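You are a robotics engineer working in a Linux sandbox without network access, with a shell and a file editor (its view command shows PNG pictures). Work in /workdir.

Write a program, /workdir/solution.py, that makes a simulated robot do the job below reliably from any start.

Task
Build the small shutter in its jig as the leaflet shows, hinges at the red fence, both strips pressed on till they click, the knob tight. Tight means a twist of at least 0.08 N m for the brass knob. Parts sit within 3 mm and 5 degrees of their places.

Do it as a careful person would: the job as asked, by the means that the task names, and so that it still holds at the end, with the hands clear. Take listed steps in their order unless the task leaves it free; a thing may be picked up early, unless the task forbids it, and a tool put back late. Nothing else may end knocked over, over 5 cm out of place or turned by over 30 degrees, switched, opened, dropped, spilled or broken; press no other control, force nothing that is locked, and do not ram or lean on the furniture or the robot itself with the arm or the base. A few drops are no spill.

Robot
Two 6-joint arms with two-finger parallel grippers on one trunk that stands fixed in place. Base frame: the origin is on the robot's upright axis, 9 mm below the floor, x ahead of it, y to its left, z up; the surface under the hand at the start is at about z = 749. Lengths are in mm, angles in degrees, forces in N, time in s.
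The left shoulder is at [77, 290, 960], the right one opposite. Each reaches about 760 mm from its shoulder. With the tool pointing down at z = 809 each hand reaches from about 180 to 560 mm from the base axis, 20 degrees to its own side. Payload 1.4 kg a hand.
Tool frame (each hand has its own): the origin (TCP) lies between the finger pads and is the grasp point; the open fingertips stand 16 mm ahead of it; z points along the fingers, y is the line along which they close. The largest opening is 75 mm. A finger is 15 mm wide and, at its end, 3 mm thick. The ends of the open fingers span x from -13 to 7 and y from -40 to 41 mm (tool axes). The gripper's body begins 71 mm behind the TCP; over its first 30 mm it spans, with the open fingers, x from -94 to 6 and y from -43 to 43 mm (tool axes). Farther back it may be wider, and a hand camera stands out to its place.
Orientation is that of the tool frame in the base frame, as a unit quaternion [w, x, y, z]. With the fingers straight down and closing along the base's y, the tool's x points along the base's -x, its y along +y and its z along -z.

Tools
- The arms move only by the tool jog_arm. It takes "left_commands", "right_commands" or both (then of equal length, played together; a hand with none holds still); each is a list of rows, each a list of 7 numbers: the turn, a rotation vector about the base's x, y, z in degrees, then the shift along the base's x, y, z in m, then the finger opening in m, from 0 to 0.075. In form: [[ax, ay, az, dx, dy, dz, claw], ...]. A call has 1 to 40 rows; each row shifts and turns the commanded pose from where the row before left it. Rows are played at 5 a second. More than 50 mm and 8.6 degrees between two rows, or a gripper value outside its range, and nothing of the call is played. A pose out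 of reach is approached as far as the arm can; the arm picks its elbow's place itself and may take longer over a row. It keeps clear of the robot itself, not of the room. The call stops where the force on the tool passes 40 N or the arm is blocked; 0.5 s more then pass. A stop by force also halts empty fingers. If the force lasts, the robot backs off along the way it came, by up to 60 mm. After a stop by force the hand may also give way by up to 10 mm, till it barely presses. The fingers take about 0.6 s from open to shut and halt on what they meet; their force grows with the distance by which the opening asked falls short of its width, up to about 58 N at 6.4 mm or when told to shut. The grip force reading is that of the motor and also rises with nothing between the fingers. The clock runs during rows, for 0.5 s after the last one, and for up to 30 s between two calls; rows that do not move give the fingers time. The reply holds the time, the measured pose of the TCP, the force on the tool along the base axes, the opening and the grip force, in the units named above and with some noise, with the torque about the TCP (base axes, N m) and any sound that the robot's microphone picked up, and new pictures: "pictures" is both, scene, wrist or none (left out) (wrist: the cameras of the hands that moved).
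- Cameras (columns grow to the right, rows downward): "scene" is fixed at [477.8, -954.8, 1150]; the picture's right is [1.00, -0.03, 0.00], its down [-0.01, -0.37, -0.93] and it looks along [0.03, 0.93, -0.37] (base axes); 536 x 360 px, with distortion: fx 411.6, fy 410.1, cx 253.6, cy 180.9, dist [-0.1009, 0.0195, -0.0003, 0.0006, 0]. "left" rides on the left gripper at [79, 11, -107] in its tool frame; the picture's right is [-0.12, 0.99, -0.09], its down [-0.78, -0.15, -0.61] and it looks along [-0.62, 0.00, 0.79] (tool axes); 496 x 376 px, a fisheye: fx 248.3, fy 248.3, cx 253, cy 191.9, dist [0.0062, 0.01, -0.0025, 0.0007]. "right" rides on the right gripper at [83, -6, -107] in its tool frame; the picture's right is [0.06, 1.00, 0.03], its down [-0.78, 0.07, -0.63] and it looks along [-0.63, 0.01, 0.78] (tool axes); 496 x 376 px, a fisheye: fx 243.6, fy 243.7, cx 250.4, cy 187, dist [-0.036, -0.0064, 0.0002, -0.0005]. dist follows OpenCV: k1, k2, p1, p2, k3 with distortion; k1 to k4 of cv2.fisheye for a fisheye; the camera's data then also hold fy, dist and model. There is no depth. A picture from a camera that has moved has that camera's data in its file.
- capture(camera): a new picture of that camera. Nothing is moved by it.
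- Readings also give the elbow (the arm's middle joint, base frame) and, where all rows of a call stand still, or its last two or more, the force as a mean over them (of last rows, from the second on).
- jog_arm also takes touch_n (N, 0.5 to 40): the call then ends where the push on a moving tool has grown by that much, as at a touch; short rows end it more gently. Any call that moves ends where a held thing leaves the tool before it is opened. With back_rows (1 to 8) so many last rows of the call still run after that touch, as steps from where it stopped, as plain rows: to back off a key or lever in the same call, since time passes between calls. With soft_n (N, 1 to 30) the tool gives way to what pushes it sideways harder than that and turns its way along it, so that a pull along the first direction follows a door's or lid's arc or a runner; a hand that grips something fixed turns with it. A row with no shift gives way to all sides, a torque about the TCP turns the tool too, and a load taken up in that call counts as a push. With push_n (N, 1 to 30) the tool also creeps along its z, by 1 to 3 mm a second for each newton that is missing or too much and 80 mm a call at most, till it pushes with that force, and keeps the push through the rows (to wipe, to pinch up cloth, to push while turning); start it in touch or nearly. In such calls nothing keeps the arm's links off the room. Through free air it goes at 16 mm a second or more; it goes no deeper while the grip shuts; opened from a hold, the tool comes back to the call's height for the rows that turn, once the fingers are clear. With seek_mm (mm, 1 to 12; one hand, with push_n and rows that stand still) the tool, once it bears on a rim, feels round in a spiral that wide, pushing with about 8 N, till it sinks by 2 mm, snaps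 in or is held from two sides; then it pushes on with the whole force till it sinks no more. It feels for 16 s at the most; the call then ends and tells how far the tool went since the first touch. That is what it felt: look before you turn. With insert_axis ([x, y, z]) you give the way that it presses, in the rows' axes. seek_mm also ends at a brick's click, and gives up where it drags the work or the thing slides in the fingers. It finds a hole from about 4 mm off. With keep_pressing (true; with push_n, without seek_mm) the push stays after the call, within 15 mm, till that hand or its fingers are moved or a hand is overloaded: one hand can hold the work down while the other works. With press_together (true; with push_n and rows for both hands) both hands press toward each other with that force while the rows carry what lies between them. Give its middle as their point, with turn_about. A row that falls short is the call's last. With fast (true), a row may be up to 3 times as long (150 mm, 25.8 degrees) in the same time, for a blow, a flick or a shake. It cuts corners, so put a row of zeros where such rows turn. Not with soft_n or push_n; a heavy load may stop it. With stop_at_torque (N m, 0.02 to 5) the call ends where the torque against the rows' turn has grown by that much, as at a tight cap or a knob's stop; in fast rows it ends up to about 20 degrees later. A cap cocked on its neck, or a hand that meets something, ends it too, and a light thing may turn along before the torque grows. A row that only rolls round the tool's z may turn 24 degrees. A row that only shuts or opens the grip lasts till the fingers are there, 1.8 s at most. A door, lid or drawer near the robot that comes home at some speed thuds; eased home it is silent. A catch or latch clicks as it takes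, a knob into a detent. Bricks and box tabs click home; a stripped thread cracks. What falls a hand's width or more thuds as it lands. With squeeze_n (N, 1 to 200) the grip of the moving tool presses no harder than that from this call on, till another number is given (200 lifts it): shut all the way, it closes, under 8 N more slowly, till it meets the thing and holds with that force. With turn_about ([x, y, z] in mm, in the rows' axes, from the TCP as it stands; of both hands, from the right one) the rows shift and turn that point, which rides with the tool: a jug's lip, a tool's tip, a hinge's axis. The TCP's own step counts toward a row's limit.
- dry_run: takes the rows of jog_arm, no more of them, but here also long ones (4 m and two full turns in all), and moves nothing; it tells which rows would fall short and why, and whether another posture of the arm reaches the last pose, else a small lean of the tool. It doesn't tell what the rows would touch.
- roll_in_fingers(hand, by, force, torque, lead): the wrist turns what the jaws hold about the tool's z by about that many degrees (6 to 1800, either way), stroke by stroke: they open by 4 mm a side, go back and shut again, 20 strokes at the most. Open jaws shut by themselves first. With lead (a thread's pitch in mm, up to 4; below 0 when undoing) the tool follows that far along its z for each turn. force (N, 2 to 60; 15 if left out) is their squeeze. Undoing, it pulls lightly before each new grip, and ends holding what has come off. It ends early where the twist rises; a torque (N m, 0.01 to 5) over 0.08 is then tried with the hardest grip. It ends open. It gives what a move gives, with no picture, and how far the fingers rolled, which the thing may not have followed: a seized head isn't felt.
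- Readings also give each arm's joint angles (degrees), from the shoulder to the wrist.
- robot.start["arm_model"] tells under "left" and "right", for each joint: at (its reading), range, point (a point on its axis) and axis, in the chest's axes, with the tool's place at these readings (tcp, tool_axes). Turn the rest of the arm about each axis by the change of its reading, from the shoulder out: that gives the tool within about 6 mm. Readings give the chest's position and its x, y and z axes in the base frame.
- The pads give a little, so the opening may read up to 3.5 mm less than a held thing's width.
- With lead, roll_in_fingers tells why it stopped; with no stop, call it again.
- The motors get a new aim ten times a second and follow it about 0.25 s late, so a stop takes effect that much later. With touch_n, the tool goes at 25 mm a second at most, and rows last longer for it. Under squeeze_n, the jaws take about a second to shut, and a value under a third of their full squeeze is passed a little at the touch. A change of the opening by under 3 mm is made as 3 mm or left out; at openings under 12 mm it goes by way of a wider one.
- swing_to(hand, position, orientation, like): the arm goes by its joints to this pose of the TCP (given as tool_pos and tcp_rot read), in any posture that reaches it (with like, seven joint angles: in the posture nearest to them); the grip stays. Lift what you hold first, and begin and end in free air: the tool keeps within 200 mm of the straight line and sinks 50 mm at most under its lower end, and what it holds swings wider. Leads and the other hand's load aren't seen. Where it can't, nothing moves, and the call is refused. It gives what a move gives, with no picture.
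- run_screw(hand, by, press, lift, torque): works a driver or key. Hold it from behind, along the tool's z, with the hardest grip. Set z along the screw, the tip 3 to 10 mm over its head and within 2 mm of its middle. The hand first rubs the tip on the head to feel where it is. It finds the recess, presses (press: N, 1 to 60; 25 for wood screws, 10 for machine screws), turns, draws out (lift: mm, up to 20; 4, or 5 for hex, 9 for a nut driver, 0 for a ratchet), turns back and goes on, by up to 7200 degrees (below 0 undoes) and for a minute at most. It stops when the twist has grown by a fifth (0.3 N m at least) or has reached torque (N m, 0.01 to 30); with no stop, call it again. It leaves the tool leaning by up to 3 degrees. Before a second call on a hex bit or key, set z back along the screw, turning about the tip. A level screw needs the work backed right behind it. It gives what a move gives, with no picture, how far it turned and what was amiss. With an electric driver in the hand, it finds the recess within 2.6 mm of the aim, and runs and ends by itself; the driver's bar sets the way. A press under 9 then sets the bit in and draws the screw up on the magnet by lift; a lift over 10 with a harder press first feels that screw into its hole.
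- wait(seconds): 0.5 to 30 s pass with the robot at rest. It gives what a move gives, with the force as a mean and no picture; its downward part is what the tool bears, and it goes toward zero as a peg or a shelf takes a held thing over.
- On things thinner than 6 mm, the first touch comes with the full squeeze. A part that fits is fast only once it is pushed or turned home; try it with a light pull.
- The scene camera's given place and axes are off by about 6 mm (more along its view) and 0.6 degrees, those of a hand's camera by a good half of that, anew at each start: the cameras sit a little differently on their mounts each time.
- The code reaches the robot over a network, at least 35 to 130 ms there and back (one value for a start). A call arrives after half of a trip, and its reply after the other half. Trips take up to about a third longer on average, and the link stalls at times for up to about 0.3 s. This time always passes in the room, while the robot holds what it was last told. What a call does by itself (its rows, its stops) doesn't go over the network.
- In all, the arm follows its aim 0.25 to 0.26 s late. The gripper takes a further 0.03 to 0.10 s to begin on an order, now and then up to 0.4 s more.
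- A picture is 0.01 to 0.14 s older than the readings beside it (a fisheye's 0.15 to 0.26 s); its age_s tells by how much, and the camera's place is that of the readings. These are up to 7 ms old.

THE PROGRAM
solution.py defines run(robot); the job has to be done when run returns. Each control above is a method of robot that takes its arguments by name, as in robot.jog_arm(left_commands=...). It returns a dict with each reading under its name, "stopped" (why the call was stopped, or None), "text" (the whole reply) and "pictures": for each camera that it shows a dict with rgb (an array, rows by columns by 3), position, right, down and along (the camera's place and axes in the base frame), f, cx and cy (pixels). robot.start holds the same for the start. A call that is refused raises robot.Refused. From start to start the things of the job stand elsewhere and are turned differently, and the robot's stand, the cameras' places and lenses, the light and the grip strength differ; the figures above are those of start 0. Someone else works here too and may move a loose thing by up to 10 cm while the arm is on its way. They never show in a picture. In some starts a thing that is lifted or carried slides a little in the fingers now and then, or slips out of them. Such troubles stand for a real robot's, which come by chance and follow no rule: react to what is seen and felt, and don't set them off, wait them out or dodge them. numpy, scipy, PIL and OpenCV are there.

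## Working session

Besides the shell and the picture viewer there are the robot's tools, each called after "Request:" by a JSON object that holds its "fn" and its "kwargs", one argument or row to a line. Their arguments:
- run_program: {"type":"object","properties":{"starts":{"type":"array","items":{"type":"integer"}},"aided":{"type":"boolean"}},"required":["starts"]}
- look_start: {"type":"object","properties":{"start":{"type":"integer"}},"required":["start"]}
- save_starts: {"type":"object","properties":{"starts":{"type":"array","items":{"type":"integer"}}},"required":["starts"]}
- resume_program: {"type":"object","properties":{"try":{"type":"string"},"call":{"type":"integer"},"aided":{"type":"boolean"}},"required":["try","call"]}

Start 0 reads:
time_s: 0.0
left_tool_pos: [303.1, 139.8, 1016.9]
left_tcp_rot: [0.002, 0.001, 1.0, -0.001]
left_contact_force: [-0.3, 0.5, -1.1]
left_wrist_torque: [0.0, 0.02, -0.01]
left_finger_gap: 75.0
left_gripper_force: 0.0
left_joint angles: [29.2, 12.8, 0.0, 81.8, 85.1, 90.0, 29.1]
left_elbow: [129.1, 262.1, 1216.9]
right_tool_pos: [280.6, -436.1, 965.8]
right_tcp_rot: [-0.001, 0.001, 1.0, -0.006]
right_contact_force: [0.0, -0.6, -0.1]
right_wrist_torque: [-0.04, -0.01, -0.01]
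right_finger_gap: 75.0
right_gripper_force: 0.1
right_joint angles: [-26.8, 5.4, 0.0, 102.1, 72.2, 90.7, -26.7]
right_elbow: [100.0, -320.0, 1223.0]
chest position: [0.1, 0.0, 959.8]
chest axes: [[1.0, 0.0, 0.0], [0.0, 1.0, 0.0], [0.0, 0.0, 1.0]]
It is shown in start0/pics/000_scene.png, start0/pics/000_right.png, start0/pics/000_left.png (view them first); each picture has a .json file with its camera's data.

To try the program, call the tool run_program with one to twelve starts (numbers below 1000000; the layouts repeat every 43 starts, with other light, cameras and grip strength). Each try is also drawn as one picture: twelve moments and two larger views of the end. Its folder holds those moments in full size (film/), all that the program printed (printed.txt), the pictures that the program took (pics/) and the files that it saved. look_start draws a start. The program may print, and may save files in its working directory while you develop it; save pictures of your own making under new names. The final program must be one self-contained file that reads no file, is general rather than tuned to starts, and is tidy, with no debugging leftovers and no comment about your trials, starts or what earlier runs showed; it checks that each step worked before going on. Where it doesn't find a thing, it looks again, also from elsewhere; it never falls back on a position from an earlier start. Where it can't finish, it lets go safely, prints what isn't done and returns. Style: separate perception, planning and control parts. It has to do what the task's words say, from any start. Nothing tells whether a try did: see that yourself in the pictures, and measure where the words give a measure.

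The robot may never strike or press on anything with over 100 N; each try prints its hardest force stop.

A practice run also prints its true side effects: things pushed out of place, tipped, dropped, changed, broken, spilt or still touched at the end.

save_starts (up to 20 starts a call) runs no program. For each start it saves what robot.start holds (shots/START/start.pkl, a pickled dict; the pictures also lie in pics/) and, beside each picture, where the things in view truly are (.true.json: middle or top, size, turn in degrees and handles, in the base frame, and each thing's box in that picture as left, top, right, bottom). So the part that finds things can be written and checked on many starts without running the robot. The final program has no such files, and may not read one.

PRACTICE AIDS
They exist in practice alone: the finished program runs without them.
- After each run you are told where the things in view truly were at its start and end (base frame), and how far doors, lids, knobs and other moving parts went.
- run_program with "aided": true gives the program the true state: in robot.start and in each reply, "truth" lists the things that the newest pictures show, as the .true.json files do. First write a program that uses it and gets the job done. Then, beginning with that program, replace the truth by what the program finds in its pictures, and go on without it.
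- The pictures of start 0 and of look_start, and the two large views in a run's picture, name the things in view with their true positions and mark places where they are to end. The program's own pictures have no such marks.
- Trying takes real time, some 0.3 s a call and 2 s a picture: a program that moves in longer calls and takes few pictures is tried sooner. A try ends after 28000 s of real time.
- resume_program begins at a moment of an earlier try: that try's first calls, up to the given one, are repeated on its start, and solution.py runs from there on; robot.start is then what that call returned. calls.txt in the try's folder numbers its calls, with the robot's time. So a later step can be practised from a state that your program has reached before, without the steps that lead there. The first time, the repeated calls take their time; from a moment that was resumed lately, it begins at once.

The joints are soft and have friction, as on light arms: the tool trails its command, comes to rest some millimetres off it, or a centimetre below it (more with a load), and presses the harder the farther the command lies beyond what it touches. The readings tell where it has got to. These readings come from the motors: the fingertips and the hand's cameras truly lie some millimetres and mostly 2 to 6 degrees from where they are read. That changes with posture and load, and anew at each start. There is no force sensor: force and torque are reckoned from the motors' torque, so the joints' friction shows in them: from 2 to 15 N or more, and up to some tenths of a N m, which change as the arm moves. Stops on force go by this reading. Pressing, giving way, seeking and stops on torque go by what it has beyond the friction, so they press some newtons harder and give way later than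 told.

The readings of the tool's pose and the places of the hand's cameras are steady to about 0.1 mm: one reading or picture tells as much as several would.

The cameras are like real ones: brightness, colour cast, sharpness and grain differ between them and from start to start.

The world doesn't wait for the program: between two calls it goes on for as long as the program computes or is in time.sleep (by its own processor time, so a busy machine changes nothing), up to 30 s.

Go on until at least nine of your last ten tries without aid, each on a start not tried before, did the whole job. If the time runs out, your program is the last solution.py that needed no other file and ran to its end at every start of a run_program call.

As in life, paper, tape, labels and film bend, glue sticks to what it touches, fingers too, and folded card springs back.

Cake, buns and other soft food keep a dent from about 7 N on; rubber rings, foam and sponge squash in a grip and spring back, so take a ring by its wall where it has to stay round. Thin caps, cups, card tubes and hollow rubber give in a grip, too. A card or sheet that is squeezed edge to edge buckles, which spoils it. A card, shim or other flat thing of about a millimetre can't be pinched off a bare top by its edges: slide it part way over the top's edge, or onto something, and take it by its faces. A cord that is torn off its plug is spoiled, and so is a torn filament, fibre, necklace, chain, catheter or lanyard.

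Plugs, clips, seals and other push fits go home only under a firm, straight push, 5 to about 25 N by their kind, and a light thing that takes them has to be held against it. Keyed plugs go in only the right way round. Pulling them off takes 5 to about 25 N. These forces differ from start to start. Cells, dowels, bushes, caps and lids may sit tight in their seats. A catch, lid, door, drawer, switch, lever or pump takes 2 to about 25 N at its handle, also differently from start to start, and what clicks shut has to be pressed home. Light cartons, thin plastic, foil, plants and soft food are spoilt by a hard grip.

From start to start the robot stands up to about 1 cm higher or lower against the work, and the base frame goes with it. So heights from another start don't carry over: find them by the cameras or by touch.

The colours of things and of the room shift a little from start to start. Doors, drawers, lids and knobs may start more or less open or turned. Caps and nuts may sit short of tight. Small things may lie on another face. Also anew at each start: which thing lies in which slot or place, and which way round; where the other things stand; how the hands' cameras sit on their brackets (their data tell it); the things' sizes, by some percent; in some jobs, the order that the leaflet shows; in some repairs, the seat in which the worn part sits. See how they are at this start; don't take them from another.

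```bash
cd /workdir && ls -laR . | head -50 && for f in start0/pics/*.json; do echo $f; cat $f; echo; done; nproc; free -g; python3 -c "import cv2, numpy, scipy; print(cv2.__version__, numpy.__version__, scipy.__version__)"
```

```text
.:
total 16
drwxr-xr-x  4 agent agent 4096 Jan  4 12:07 .
drwxr-xr-x 22 root  root  4096 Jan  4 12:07 ..
drwxr-xr-x  2 agent agent 4096 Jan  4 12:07 pics
drwxr-xr-x  3 agent agent 4096 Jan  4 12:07 start0

./pics:
total 8
drwxr-xr-x 2 agent agent 4096 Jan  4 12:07 .
drwxr-xr-x 4 agent agent 4096 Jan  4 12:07 ..

./start0:
total 12
drwxr-xr-x 3 agent agent 4096 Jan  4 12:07 .
drwxr-xr-x 4 agent agent 4096 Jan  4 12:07 ..
drwxr-xr-x 2 agent agent 4096 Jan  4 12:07 pics

./start0/pics:
total 872
drwxr-xr-x 2 agent agent   4096 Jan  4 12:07 .
drwxr-xr-x 3 agent agent   4096 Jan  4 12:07 ..
-rw-r--r-- 1 agent agent    271 Jan  1  1970 000_left.json
-rw-r--r-- 1 agent agent 291893 Jan  1  1970 000_left.png
-rw-r--r-- 1 agent agent    276 Jan  1  1970 000_right.json
-rw-r--r-- 1 agent agent 253078 Jan  1  1970 000_right.png
-rw-r--r-- 1 agent agent    275 Jan  1  1970 000_scene.json
-rw-r--r-- 1 agent agent 320566 Jan  1  1970 000_scene.png
start0/pics/000_left.json
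{"position": [223.9, 150.9, 1124.6], "right": [0.1217, 0.9887, 0.0881], "down": [0.7744, -0.1501, 0.6147], "along": [0.6209, -0.0066, -0.7839], "f": 248.3, "cx": 253.0, "cy": 191.9, "fy": 248.3, "dist": [0.0062, 0.01, -0.0025, 0.0007], "model": "fisheye", "age_s": 0.223}
start0/pics/000_right.json
{"position": [197.6, -441.6, 1072.6], "right": [-0.0558, 0.9974, -0.0459], "down": [0.7762, 0.0722, 0.6263], "along": [0.6279, -0.0007, -0.7783], "f": 243.6, "cx": 250.4, "cy": 187.0, "fy": 243.7, "dist": [-0.036, -0.0064, 0.0002, -0.0005], "model": "fisheye", "age_s": 0.188}
start0/pics/000_scene.json
{"position": [477.8, -954.8, 1150.0], "right": [0.9995, -0.0321, 0.0], "down": [-0.0117, -0.3654, -0.9308], "along": [0.0298, 0.9303, -0.3655], "f": 411.6, "cx": 253.6, "cy": 180.9, "fy": 410.1, "dist": [-0.1009, 0.0195, -0.0003, 0.0006, 0], "model": "radial", "age_s": 0.05}
2
               total        used        free      shared  buff/cache   available
Mem:               3           0           3           0           0           3
Swap:              0           0           0
4.12.0 2.3.5 1.16.1
```

View /workdir/start0/pics/000_scene.png

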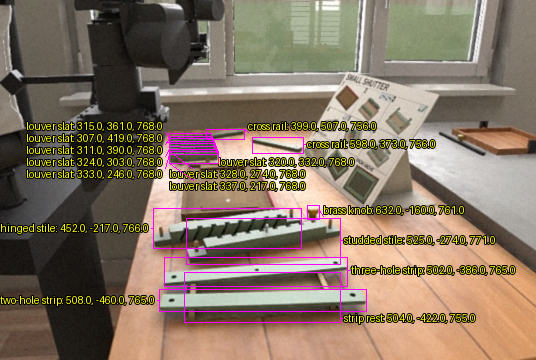

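View /workdir/start0/pics/000_right.png

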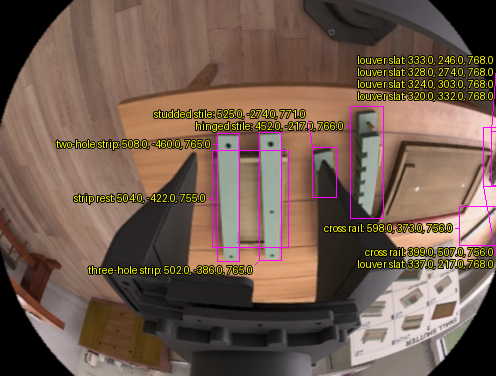

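View /workdir/start0/pics/000_left.png

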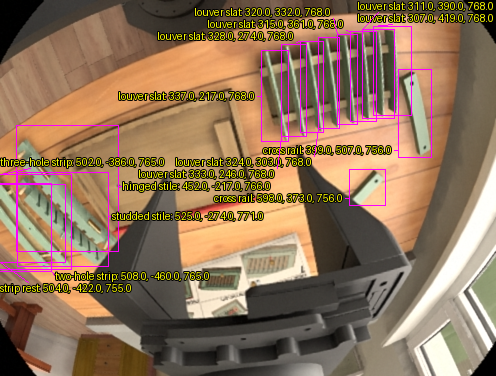

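Request:
{"fn": "save_starts", "kwargs": {
  "starts": [0,1,2,3,4,5,6,7,8,9,10,11,12,13,14,15,16,17,18,19]
}}

```text
shots/0: start.pkl, pics/000_scene.true.json, pics/000_right.true.json, pics/000_left.true.json
shots/1: start.pkl, pics/000_scene.true.json, pics/000_right.true.json, pics/000_left.true.json
shots/2: start.pkl, pics/000_scene.true.json, pics/000_right.true.json, pics/000_left.true.json
shots/3: start.pkl, pics/000_scene.true.json, pics/000_right.true.json, pics/000_left.true.json
shots/4: start.pkl, pics/000_scene.true.json, pics/000_right.true.json, pics/000_left.true.json
shots/5: start.pkl, pics/000_scene.true.json, pics/000_right.true.json, pics/000_left.true.json
shots/6: start.pkl, pics/000_scene.true.json, pics/000_right.true.json, pics/000_left.true.json
shots/7: start.pkl, pics/000_scene.true.json, pics/000_right.true.json, pics/000_left.true.json
shots/8: start.pkl, pics/000_scene.true.json, pics/000_right.true.json, pics/000_left.true.json
shots/9: start.pkl, pics/000_scene.true.json, pics/000_right.true.json, pics/000_left.true.json
shots/10: start.pkl, pics/000_scene.true.json, pics/000_right.true.json, pics/000_left.true.json
shots/11: start.pkl, pics/000_scene.true.json, pics/000_right.true.json, pics/000_left.true.json
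shots/12: start.pkl, pics/000_scene.true.json, pics/000_right.true.json, pics/000_left.true.json
shots/13: start.pkl, pics/000_scene.true.json, pics/000_right.true.json, pics/000_left.true.json
shots/14: start.pkl, pics/000_scene.true.json, pics/000_right.true.json, pics/000_left.true.json
shots/15: start.pkl, pics/000_scene.true.json, pics/000_right.true.json, pics/000_left.true.json
shots/16: start.pkl, pics/000_scene.true.json, pics/000_right.true.json, pics/000_left.true.json
shots/17: start.pkl, pics/000_scene.true.json, pics/000_right.true.json, pics/000_left.true.json
shots/18: start.pkl, pics/000_scene.true.json, pics/000_right.true.json, pics/000_left.true.json
shots/19: start.pkl, pics/000_scene.true.json, pics/000_right.true.json, pics/000_left.true.json
```

```bash
cd /workdir && ls shots/0/pics; cat shots/0/pics/000_scene.true.json; echo; cat shots/0/pics/000_left.true.json | head -c 1500; python3 -c "
import pickle
d=pickle.load(open('shots/0/start.pkl','rb'))
for k,v in d.items():
    if k!='pictures': print(k,v)
print({k:list(v.keys()) for k,v in d['pictures'].items()})
"
```

```text
000_left.json
000_left.png
000_left.true.json
000_right.json
000_right.png
000_right.true.json
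000_scene.json
000_scene.png
000_scene.true.json
{"time_s": 0.0, "things": [{"name": "hinged stile", "centre": [452.0, -217.0, 766.0], "size": [301.0, 36.0, 35.0], "yaw": 15.0, "tilt": 0, "foot_top_z": [749.0, 783.0], "box": [153, 208, 301, 248]}, {"name": "studded stile", "centre": [525.0, -274.0, 771.0], "size": [301.0, 30.0, 44.0], "yaw": 17.0, "tilt": 0, "foot_top_z": [749.0, 793.0], "box": [186, 218, 340, 264]}, {"name": "cross rail", "centre": [399.0, 507.0, 756.0], "size": [31.0, 188.0, 15.0], "yaw": 117.0, "tilt": 0, "foot_top_z": [749.0, 763.0], "box": [206, 129, 244, 139]}, {"name": "cross rail", "centre": [598.0, 373.0, 756.0], "size": [31.0, 188.0, 15.0], "yaw": 50.0, "tilt": 0, "foot_top_z": [749.0, 763.0], "box": [252, 137, 303, 153]}, {"name": "louver slat", "centre": [307.0, 419.0, 768.0], "size": [5.0, 143.0, 27.0], "yaw": -82.0, "tilt": 0, "foot_top_z": [754.0, 782.0], "box": [169, 133, 211, 138]}, {"name": "louver slat", "centre": [311.0, 390.0, 768.0], "size": [5.0, 143.0, 27.0], "yaw": -82.0, "tilt": 0, "foot_top_z": [754.0, 782.0], "box": [169, 136, 212, 141]}, {"name": "louver slat", "centre": [315.0, 361.0, 768.0], "size": [5.0, 143.0, 27.0], "yaw": -82.0, "tilt": 0, "foot_top_z": [754.0, 782.0], "box": [169, 138, 213, 143]}, {"name": "louver slat", "centre": [320.0, 332.0, 768.0], "size": [5.0, 143.0, 27.0], "yaw": -82.0, "tilt": 0, "foot_top_z": [754.0, 782.0], "box": [169, 141, 214, 146]}, {"name": "louver slat", "centre": [324.0, 303.0, 768.0], "size": [5.0, 143.0, 27.0], "yaw": -82.0, "tilt": 0, "foot_top_z": [754.0, 782.0], "box": [169, 143, 215, 149]}, {"name": "louver slat", "centre": [328.0, 274.0, 768.0], "size": [5.0, 143.0, 27.0], "yaw": -82.0, "tilt": 0, "foot_top_z": [754.0, 782.0], "box": [169, 146, 216, 151]}, {"name": "louver slat",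 "centre": [333.0, 246.0, 768.0], "size": [5.0, 143.0, 27.0], "yaw": -82.0, "tilt": 0, "foot_top_z": [754.0, 782.0], "box": [169, 149, 217, 154]}, {"name": "louver slat", "centre": [337.0, 217.0, 768.0], "size": [5.0, 143.0, 27.0], "yaw": -82.0, "tilt": 0, "foot_top_z": [754.0, 782.0], "box": [169, 151, 218, 163]}, {"name": "two-hole strip", "centre": [508.0, -460.0, 765.0], "size": [301.0, 30.0, 7.0], "yaw": -180.0, "tilt": 0, "foot_top_z": [762.0, 768.0], "box": [159, 289, 366, 311]}, {"name": "three-hole strip", "centre": [502.0, -386.0, 765.0], "size": [301.0, 30.0, 7.0], "yaw": 7.0, "tilt": 0, "foot_top_z": [762.0, 768.0], "box": [164, 257, 347, 286]}, {"name": "brass knob", "centre": [632.0, -160.0, 761.0], "size": [26.0, 26.0, 25.0], "yaw": 42.0, "tilt": 0, "foot_top_z": [749.0, 774.0], "box": [307, 205, 319, 219]}, {"name": "strip rest", "centre": [504.0, -422.0, 755.0], "size": [115.0, 228.0, 13.0], "yaw": -86.0, "tilt": 0, "foot_top_z": [749.0, 762.0], "box": [184, 272, 340, 322]}]}
{"time_s": 0.0, "things": [{"name": "hinged stile", "centre": [452.0, -217.0, 766.0], "size": [301.0, 36.0, 35.0], "yaw": 15.0, "tilt": 0, "foot_top_z": [749.0, 783.0], "box": [16, 125, 118, 251]}, {"name": "studded stile", "centre": [525.0, -274.0, 771.0], "size": [301.0, 30.0, 44.0], "yaw": 17.0, "tilt": 0, "foot_top_z": [749.0, 793.0], "box": [17, 172, 108, 266]}, {"name": "cross rail", "centre": [399.0, 507.0, 756.0], "size": [31.0, 188.0, 15.0], "yaw": 117.0, "tilt": 0, "foot_top_z": [749.0, 763.0], "box": [398, 69, 431, 157]}, {"name": "cross rail", "centre": [598.0, 373.0, 756.0], "size": [31.0, 188.0, 15.0], "yaw": 50.0, "tilt": 0, "foot_top_z": [749.0, 763.0], "box": [349, 169, 385, 205]}, {"name": "louver slat", "centre": [307.0, 419.0, 768.0], "size": [5.0, 143.0, 27.0],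 "yaw": -82.0, "tilt": 0, "foot_top_z": [754.0, 782.0], "box": [373, 26, 411, 115]}, {"name": "louver slat", "centre": [311.0, 390.0, 768.0], "size": [5.0, 143.0, 27.0], "yaw": -82.0, "tilt": 0, "foot_top_z": [754.0, 782.0], "box": [362, 29, 394, 118]}, {"name": "louver slat", "centre": [315.0, 361.0, 768.0], "size": [5.0, 143.0, 27.0], "yaw": -82.0, "tilt": 0, "foot_top_z": [754.0, 782.0], "box": [350, 31, 376, 121]}, {"name": "louver slat", "centre": [320.0, 332.0, 768.0], "size": [5.0, 143.0, 27.0], "yaw": -82.0, "tilt": 0, "foot_top_z": [754.0, 782.0], "box": [337, 34, 357, 124]}, {"name": "louver slat", "centre": [324.0, 303.0, 768.0], "size": [5.0, 143.0, 27.0], "yaw": -82.0, "tilt": 0, "foot_stopped None
text time_s: 0.0
left_tool_pos: [303.1, 139.8, 1016.9]
left_tcp_rot: [0.002, 0.001, 1.0, -0.001]
left_contact_force: [-0.3, 0.5, -1.1]
left_wrist_torque: [0.0, 0.02, -0.01]
left_finger_gap: 75.0
left_gripper_force: 0.0
left_joint angles: [29.2, 12.8, 0.0, 81.8, 85.1, 90.0, 29.1]
left_elbow: [129.1, 262.1, 1216.9]
right_tool_pos: [280.6, -436.1, 965.8]
right_tcp_rot: [-0.001, 0.001, 1.0, -0.006]
right_contact_force: [0.0, -0.6, -0.1]
right_wrist_torque: [-0.04, -0.01, -0.01]
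right_finger_gap: 75.0
right_gripper_force: 0.1
right_joint angles: [-26.8, 5.4, 0.0, 102.1, 72.2, 90.7, -26.7]
right_elbow: [100.0, -320.0, 1223.0]
chest position: [0.1, 0.0, 959.8]
chest axes: [[1.0, 0.0, 0.0], [0.0, 1.0, 0.0], [0.0, 0.0, 1.0]]
time_s 0.0
left_tool_pos [303.1, 139.8, 1016.9]
left_tcp_rot [0.002, 0.001, 1.0, -0.001]
left_contact_force [-0.3, 0.5, -1.1]
left_wrist_torque [0.0, 0.02, -0.01]
left_finger_gap 75.0
left_gripper_force 0.0
left_joint angles [29.2, 12.8, 0.0, 81.8, 85.1, 90.0, 29.1]
left_elbow [129.1, 262.1, 1216.9]
right_tool_pos [280.6, -436.1, 965.8]
right_tcp_rot [-0.001, 0.001, 1.0, -0.006]
right_contact_force [0.0, -0.6, -0.1]
right_wrist_torque [-0.04, -0.01, -0.01]
right_finger_gap 75.0
right_gripper_force 0.1
right_joint angles [-26.8, 5.4, 0.0, 102.1, 72.2, 90.7, -26.7]
right_elbow [100.0, -320.0, 1223.0]
chest position [0.1, 0.0, 959.8]
chest axes [[1.0, 0.0, 0.0], [0.0, 1.0, 0.0], [0.0, 0.0, 1.0]]
arm_model {'left': {'at': [29.19, 12.85, 0.0, 81.78, 85.14, 90.04, 29.08], 'range': [[-148.0, 173.0], [-88.0, 118.0], [0.0, 0.0], [2.0, 175.0], [-88.0, 88.0], [2.0, 178.0], [-118.0, 118.0]], 'point': [[60.0, 300.0, -40.9], [77.4, 290.2, 0.0], [77.4, 290.2, 0.0], [128.7, 261.6, 257.4], [346.1, 140.1, 297.4], [380.9, 120.7, 223.6], [346.5, 139.9, 188.1]], 'axis': [[0.0, 0.0, -1.0], [0.4877, 0.873, 0.0], [0.0, 0.0, 0.0], [0.4877, 0.873, 0.0], [0.4877, 0.873, 0.0], [0.873, -0.4877, 0.004], [-0.0038, 0.0014, 1.0]], 'slides': [False, False, False, False, False, False, False], 'tcp': [303.0, 139.8, 56.9], 'tool_axes': [[-1.0, 0.0019, -0.0038], [0.0019, 1.0, -0.0014], [0.0038, -0.0014, -1.0]]}, 'right': {'at': [-26.81, 5.41, 0.0, 102.14, 72.22, 90.71, -26.74], 'range': [[-148.0, 173.0], [-88.0, 118.0], [0.0, 0.0], [2.0, 175.0], [-88.0, 88.0], [2.0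, 178.0], [-118.0, 118.0]], 'point': [[60.0, -300.0, -40.9], [77.9, -309.0, 0.0], [77.9, -309.0, 0.0], [100.1, -320.2, 262.8], [324.7, -433.7, 246.1], [360.2, -451.7, 172.3], [324.9, -434.3, 136.8]], 'axis': [[0.0, 0.0, 1.0], [0.451, 0.8925, 0.0], [0.0, 0.0, 0.0], [0.451, 0.8925, 0.0], [0.451, 0.8925, 0.0], [-0.8925, 0.451, -0.004], [-0.002, -0.0129, -0.9999]], 'slides': [False, False, False, False, False, False, False], 'tcp': [280.6, -436.0, 5.9], 'tool_axes': [[-1.0, 0.0013, 0.002], [0.0012, 0.9999, -0.0129], [-0.002, -0.0129, -0.9999]]}}
{'scene': ['position', 'right', 'down', 'along', 'f', 'cx', 'cy', 'fy', 'dist', 'model', 'age_s', 'rgb'], 'right': ['position', 'right', 'down', 'along', 'f', 'cx', 'cy', 'fy', 'dist', 'model', 'age_s', 'rgb'], 'left': ['position', 'right', 'down', 'along', 'f', 'cx', 'cy', 'fy', 'dist', 'model', 'age_s', 'rgb']}
```

```bash
cd /workdir && mkdir -p tools view && cat > tools/mont.py <<'EOF'
import sys, cv2, numpy as np
def mont(paths, out, cols=2, scale=2, crop=None, label=True):
    ims=[]
    for p in paths:
        im=cv2.imread(p) if isinstance(p,str) else p
        if crop: im=im[crop[1]:crop[3],crop[0]:crop[2]]
        im=cv2.resize(im,None,fx=scale,fy=scale,interpolation=cv2.INTER_CUBIC)
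        if label and isinstance(p,str): cv2.putText(im,p[-28:],(4,14),cv2.FONT_HERSHEY_SIMPLEX,0.45,(0,255,255),1)
        ims.append(im)
    h=max(i.shape[0] for i in ims); w=max(i.shape[1] for i in ims)
    rows=(len(ims)+cols-1)//cols
    M=np.zeros((rows*h,min(cols,len(ims))*w,3),np.uint8)
    for k,i in enumerate(ims):
        M[(k//cols)*h:(k//cols)*h+i.shape[0],(k%cols)*w:(k%cols)*w+i.shape[1]]=i
    cv2.imwrite(out,M)
if __name__=='__main__':
    import argparse
    a=argparse.ArgumentParser(); a.add_argument('out'); a.add_argument('paths',nargs='+'); a.add_argument('-c',type=int,default=2); a.add_argument('-s',type=float,default=2); a.add_argument('--crop',type=int,nargs=4)
    a=a.parse_args(); mont(a.paths,a.out,a.c,a.s,a.crop)
EOF
python3 tools/mont.py view/a.png shots/0/pics/000_scene.png -s 3 -c 1
python3 tools/mont.py view/b.png shots/0/pics/000_left.png shots/0/pics/000_right.png -s 2 -c 2
python3 - <<'EOF'
import json,pickle
for s in range(20):
    T={}
    for c in ['scene','left','right']:
        for t in json.load(open(f'/workdir/shots/{s}/pics/000_{c}.true.json'))['things']:
            T[(t['name'],tuple(t['centre']))]=t
    d=pickle.load(open(f'/workdir/shots/{s}/start.pkl','rb'))
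    print('---',s,d['left_tool_pos'],d['right_tool_pos'],d['pictures']['scene']['position'], d['chest position'])
    sl=[t for t in T.values() if t['name']=='louver slat']
    for t in T.values():
        if t['name']=='louver slat' and t is not sl[0] and t is not sl[-1]: continue
        if s<6: print('  ',t['name'],t['centre'],t['size'],t['yaw'],t['tilt'],t['foot_top_z'], len(sl) if t['name']=='louver slat' else '')
EOF
```

```text
--- 0 [303.1, 139.8, 1016.9] [280.6, -436.1, 965.8] [ 477.8 -954.8 1150. ] [0.1, 0.0, 959.8]
   hinged stile [452.0, -217.0, 766.0] [301.0, 36.0, 35.0] 15.0 0 [749.0, 783.0] 
   studded stile [525.0, -274.0, 771.0] [301.0, 30.0, 44.0] 17.0 0 [749.0, 793.0] 
   cross rail [399.0, 507.0, 756.0] [31.0, 188.0, 15.0] 117.0 0 [749.0, 763.0] 
   cross rail [598.0, 373.0, 756.0] [31.0, 188.0, 15.0] 50.0 0 [749.0, 763.0] 
   louver slat [307.0, 419.0, 768.0] [5.0, 143.0, 27.0] -82.0 0 [754.0, 782.0] 8
   louver slat [337.0, 217.0, 768.0] [5.0, 143.0, 27.0] -82.0 0 [754.0, 782.0] 8
   two-hole strip [508.0, -460.0, 765.0] [301.0, 30.0, 7.0] -180.0 0 [762.0, 768.0] 
   three-hole strip [502.0, -386.0, 765.0] [301.0, 30.0, 7.0] 7.0 0 [762.0, 768.0] 
   brass knob [632.0, -160.0, 761.0] [26.0, 26.0, 25.0] 42.0 0 [749.0, 774.0] 
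   strip rest [504.0, -422.0, 755.0] [115.0, 228.0, 13.0] -86.0 0 [749.0, 762.0] 
--- 1 [322.8, 228.1, 956.4] [287.2, -423.1, 954.1] [ -146.3 -1579.3  1171.9] [0.2, 0.1, 960.0]
   hinged stile [484.0, -210.0, 755.0] [319.0, 38.0, 37.0] 178.0 0 [736.0, 773.0] 
   studded stile [485.0, -108.0, 760.0] [319.0, 32.0, 47.0] -168.0 0 [736.0, 783.0] 
   cross rail [560.0, 511.0, 744.0] [33.0, 200.0, 16.0] 90.0 0 [736.0, 752.0] 
   cross rail [615.0, 149.0, 744.0] [33.0, 200.0, 16.0] 18.0 0 [736.0, 752.0] 
   louver slat [340.0, 514.0, 757.0] [5.0, 152.0, 29.0] -81.0 6 [742.0, 771.0] 8
   louver slat [365.0, 299.0, 757.0] [5.0, 152.0, 29.0] -82.0 0 [742.0, 771.0] 8
   two-hole strip [602.0, -332.0, 753.0] [319.0, 32.0, 7.0] 175.0 0 [750.0, 757.0] 
   three-hole strip [597.0, -271.0, 753.0] [319.0, 32.0, 7.0] -6.0 0 [750.0, 757.0] 
   brass knob [610.0, 3.0, 750.0] [28.0, 28.0, 27.0] 167.0 0 [736.0, 763.0] 
   slat rack [345.0, 406.0, 745.0] [243.0, 100.0, 17.0] -81.0 0 [736.0, 753.0] 
--- 2 [342.7, 377.1, 950.1] [270.3, 38.7, 952.1] [ 503.1 -828.3 1147.4] [0.1, 0.1, 959.9]
   hinged stile [622.0, 1.0, 749.0] [318.0, 38.0, 37.0] 37.0 0 [731.0, 767.0] 
   studded stile [665.0, -49.0, 754.0] [318.0, 32.0, 47.0] 36.0 0 [731.0, 777.0] 
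   cross rail [378.0, 468.0, 738.0] [32.0, 199.0, 15.0] 37.0 0 [731.0, 746.0] 
   cross rail [478.0, 611.0, 738.0] [32.0, 199.0, 15.0] -136.0 0 [731.0, 746.0] 
   louver slat [163.0, 542.0, 751.0] [5.0, 151.0, 29.0] -53.0 0 [737.0, 765.0] 8
   louver slat [293.0, 371.0, 751.0] [5.0, 151.0, 29.0] -54.0 5 [737.0, 766.0] 8
   two-hole strip [731.0, -180.0, 748.0] [318.0, 32.0, 7.0] -132.0 0 [744.0, 751.0] 
   three-hole strip [682.0, -126.0, 748.0] [318.0, 32.0, 7.0] -142.0 0 [744.0, 751.0] 
   brass knob [715.0, 194.0, 744.0] [28.0, 28.0, 27.0] 165.0 0 [731.0, 758.0] 
   slat rack [227.0, 455.0, 739.0] [242.0, 99.0, 17.0] -53.0 0 [731.0, 748.0] 
--- 3 [356.3, 169.7, 950.6] [266.7, -53.1, 950.7] [  226.2 -1012.7  1191.4] [0.0, 0.1, 960.2]
   hinged stile [498.0, -204.0, 748.0] [312.0, 38.0, 36.0] 2.0 0 [730.0, 766.0] 
   studded stile [496.0, -265.0, 753.0] [312.0, 31.0, 46.0] 0.0 0 [730.0, 776.0] 
   cross rail [524.0, 266.0, 738.0] [32.0, 195.0, 15.0] 5.0 0 [730.0, 745.0] 
   cross rail [641.0, 420.0, 738.0] [32.0, 195.0, 15.0] -50.0 0 [730.0, 745.0] 
   louver slat [382.0, 427.0, 750.0] [5.0, 148.0, 28.0] -83.0 0 [736.0, 764.0] 8
   louver slat [408.0, 216.0, 750.0] [5.0, 148.0, 28.0] -83.0 0 [736.0, 764.0] 8
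   two-hole strip [589.0, -418.0, 746.0] [312.0, 31.0, 7.0] 167.0 0 [742.0, 749.0] 
   three-hole strip [563.0, -473.0, 746.0] [312.0, 31.0, 7.0] -12.0 0 [742.0, 749.0] 
   brass knob [587.0, -92.0, 743.0] [27.0, 27.0, 26.0] -37.0 0 [730.0, 757.0] 
   slat rack [395.0, 321.0, 738.0] [238.0, 98.0, 17.0] -83.0 0 [730.0, 747.0] 
--- 4 [294.1, 414.9, 960.1] [361.3, -253.7, 961.1] [   32.  -1312.4  1444.7] [0.0, -0.1, 960.1]
   hinged stile [392.0, -392.0, 759.0] [300.0, 36.0, 35.0] -1.0 0 [741.0, 776.0] 
   studded stile [396.0, -482.0, 763.0] [300.0, 30.0, 44.0] -9.0 0 [741.0, 785.0] 
   cross rail [493.0, 152.0, 749.0] [31.0, 188.0, 15.0] 171.0 0 [741.0, 756.0] 
   cross rail [726.0, 120.0, 749.0] [31.0, 188.0, 15.0] 18.0 0 [741.0, 756.0] 
   louver slat [318.0, 302.0, 761.0] [5.0, 143.0, 27.0] -74.0 0 [747.0, 774.0] 8
   louver slat [374.0, 106.0, 761.0] [5.0, 143.0, 27.0] -74.0 0 [747.0, 774.0] 8
   two-hole strip [399.0, -551.0, 758.0] [300.0, 30.0, 7.0] 178.0 0 [755.0, 762.0] 
   three-hole strip [375.0, -612.0, 758.0] [300.0, 30.0, 7.0] 177.0 0 [755.0, 762.0] 
   brass knob [523.0, -252.0, 754.0] [26.0, 26.0, 25.0] -44.0 0 [741.0, 767.0] 
   slat rack [346.0, 204.0, 749.0] [229.0, 94.0, 16.0] -74.0 0 [741.0, 757.0] 
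--- 5 [365.9, 256.9, 956.3] [271.8, -10.9, 956.2] [ -276.6 -1078.6  1372.8] [-0.1, 0.1, 960.0]
   hinged stile [419.0, -162.0, 754.0] [320.0, 38.0, 37.0] 0.0 0 [736.0, 773.0] 
   studded stile [518.0, -247.0, 759.0] [320.0, 32.0, 47.0] -12.0 0 [736.0, 783.0] 
   cross rail [459.0, 393.0, 744.0] [33.0, 200.0, 16.0] 155.0 0 [736.0, 751.0] 
   cross rail [614.0, 462.0, 744.0] [33.0, 200.0, 16.0] 39.0 0 [736.0, 751.0] 
   louver slat [302.0, 498.0, 756.0] [5.0, 152.0, 29.0] -88.0 0 [742.0, 771.0] 8
   louver slat [299.0, 281.0, 756.0] [5.0, 152.0, 29.0] -88.0 0 [742.0, 771.0] 8
   two-hole strip [418.0, -392.0, 753.0] [320.0, 32.0, 7.0] 179.0 0 [749.0, 756.0] 
   three-hole strip [428.0, -321.0, 753.0] [320.0, 32.0, 7.0] 177.0 0 [749.0, 756.0] 
   brass knob [526.0, 141.0, 749.0] [28.0, 28.0, 27.0] 171.0 0 [736.0, 763.0] 
   slat rack [306.0, 390.0, 744.0] [244.0, 100.0, 17.0] -88.0 0 [736.0, 753.0] 
--- 6 [362.2, 252.7, 968.9] [278.0, -439.2, 964.9] [  -82.2 -1610.9  1306. ] [-0.1, -0.1, 960.2]
--- 7 [272.6, 20.3, 959.4] [315.6, -236.0, 958.9] [ -56.8 -977.9 1281.2] [-0.1, -0.1, 959.9]
--- 8 [314.1, 234.2, 954.5] [267.2, -50.0, 955.5] [ 344.1 -917.7 1165.7] [0.1, 0.1, 960.1]
--- 9 [312.1, 113.0, 960.2] [323.8, -223.8, 1012.7] [  300.1 -1144.6  1074. ] [0.1, 0.1, 960.0]
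--- 10 [274.5, 450.3, 967.8] [339.7, -200.9, 968.4] [ -672.3 -1303.6  1596.8] [-0.3, -0.1, 960.2]
--- 11 [215.7, 511.1, 961.4] [296.4, -406.3, 960.6] [ -115.2 -1517.5  1274.3] [-0.0, -0.2, 960.2]
--- 12 [250.1, 478.5, 993.7] [316.6, -100.9, 968.1] [  -9.2 -795.5 1201.7] [0.1, 0.1, 959.9]
--- 13 [281.2, 277.3, 992.0] [271.1, 23.8, 968.8] [ 361.8 -852.4 1118.7] [-0.0, -0.0, 959.9]
--- 14 [321.3, 228.6, 962.9] [267.5, -51.9, 963.0] [   33.8 -1276.1  1248.7] [-0.0, -0.1, 959.9]
--- 15 [289.0, 428.9, 956.1] [233.6, -493.7, 998.3] [-1085.8  -872.4  1504.2] [-0.0, 0.1, 960.1]
--- 16 [289.8, 265.8, 982.2] [270.5, -33.5, 958.1] [  269.8 -1217.3  1181.5] [-0.0, 0.0, 960.0]
--- 17 [323.2, 224.7, 958.2] [265.5, -64.7, 1011.5] [  -6.4 -871.5 1251.3] [-0.0, -0.1, 960.0]
--- 18 [300.6, 403.0, 967.0] [325.2, -223.7, 968.7] [ -61.9 -220.7 2231.6] [-0.2, -0.3, 960.0]
--- 19 [281.6, 435.1, 1002.9] [338.3, -203.5, 957.1] [-270.9 -713.5 1295.4] [-0.1, 0.1, 959.8]
```

View /workdir/view/a.png

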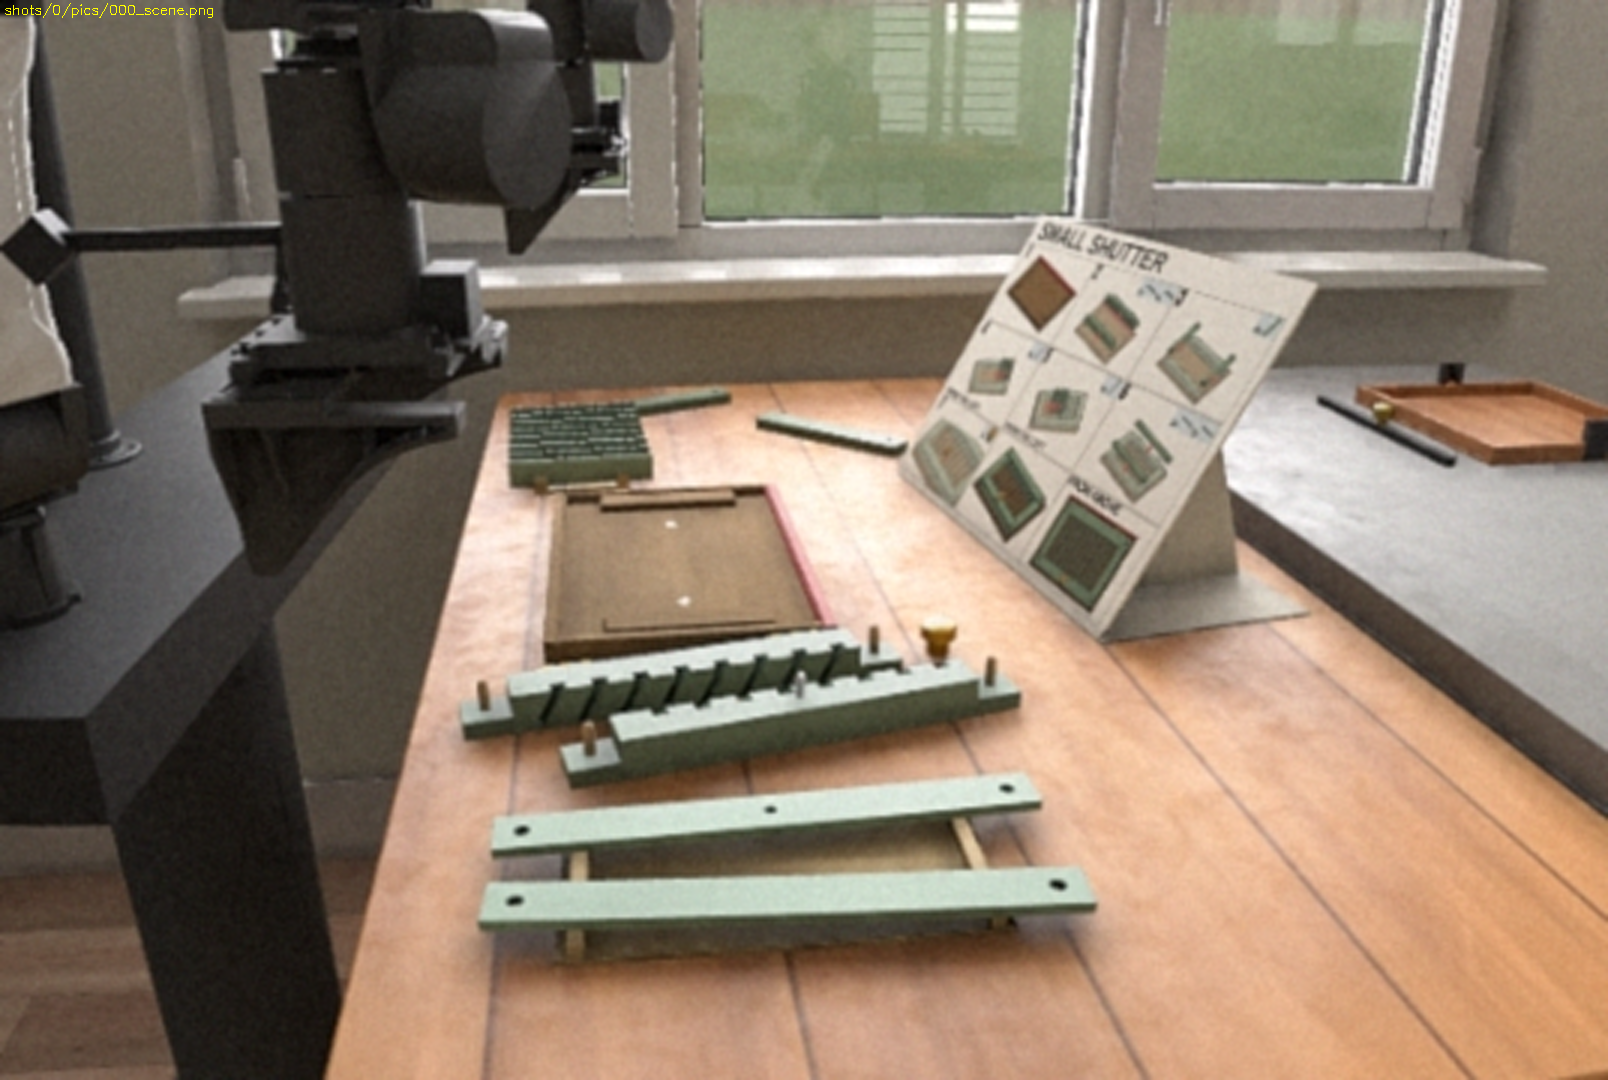

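View /workdir/view/b.png

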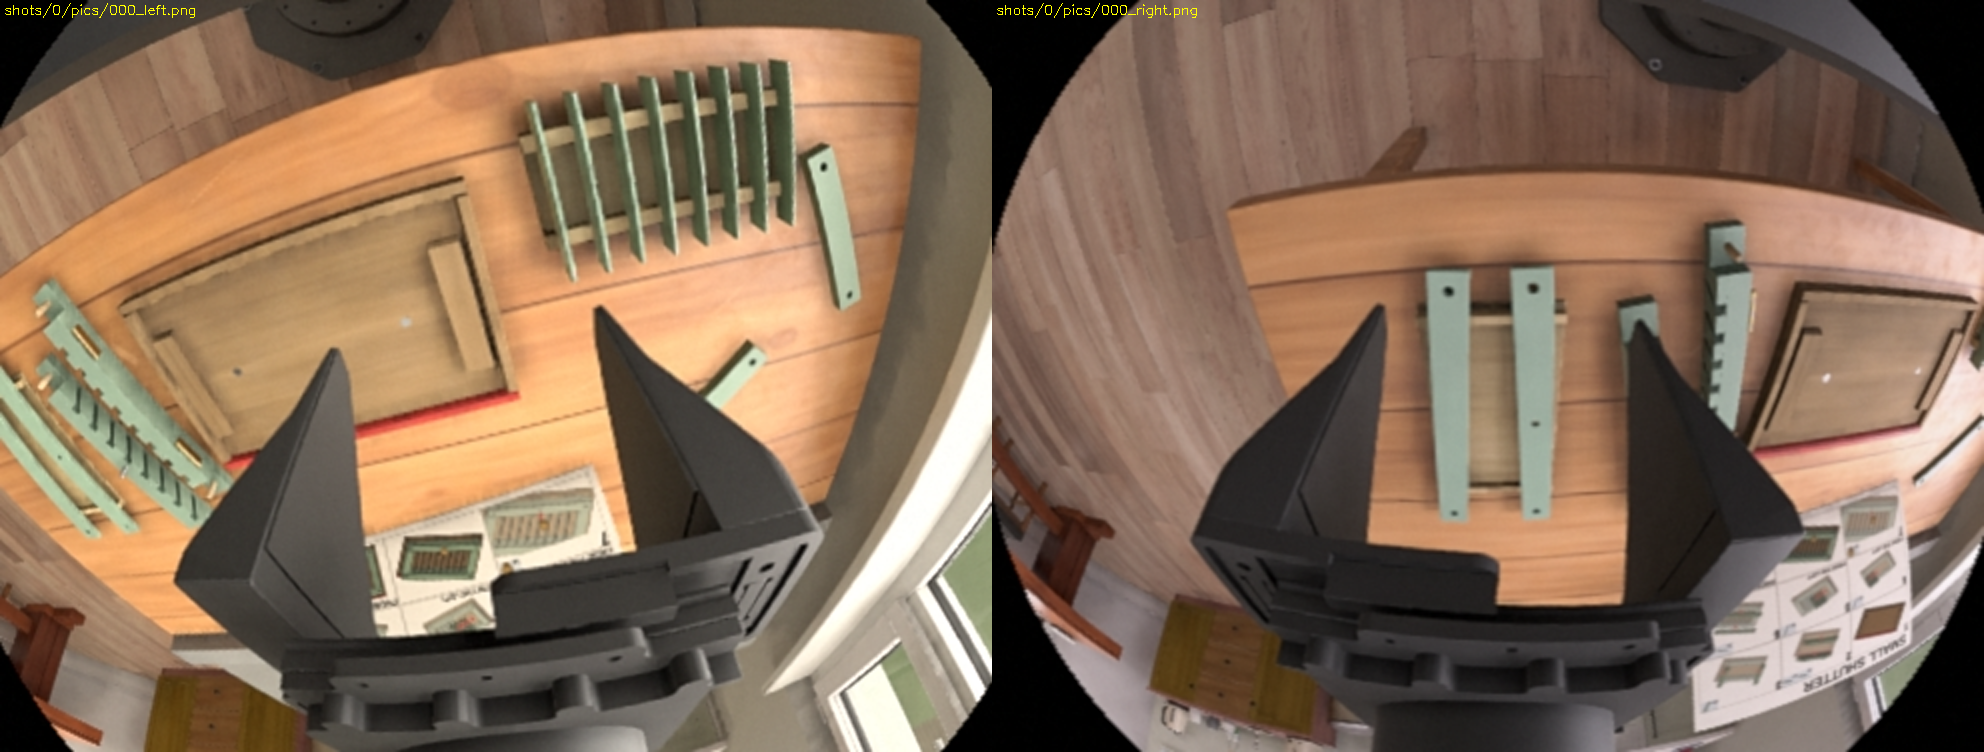

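```bash
cd /workdir && python3 tools/mont.py view/a.png $(for i in $(seq 1 16); do echo shots/$i/pics/000_scene.png; done) -s 0.93 -c 4; python3 tools/mont.py view/b.png $(for i in $(seq 1 8); do echo shots/$i/pics/000_right.png shots/$i/pics/000_left.png; done) -s 1 -c 4
```

```text
(no output)
```

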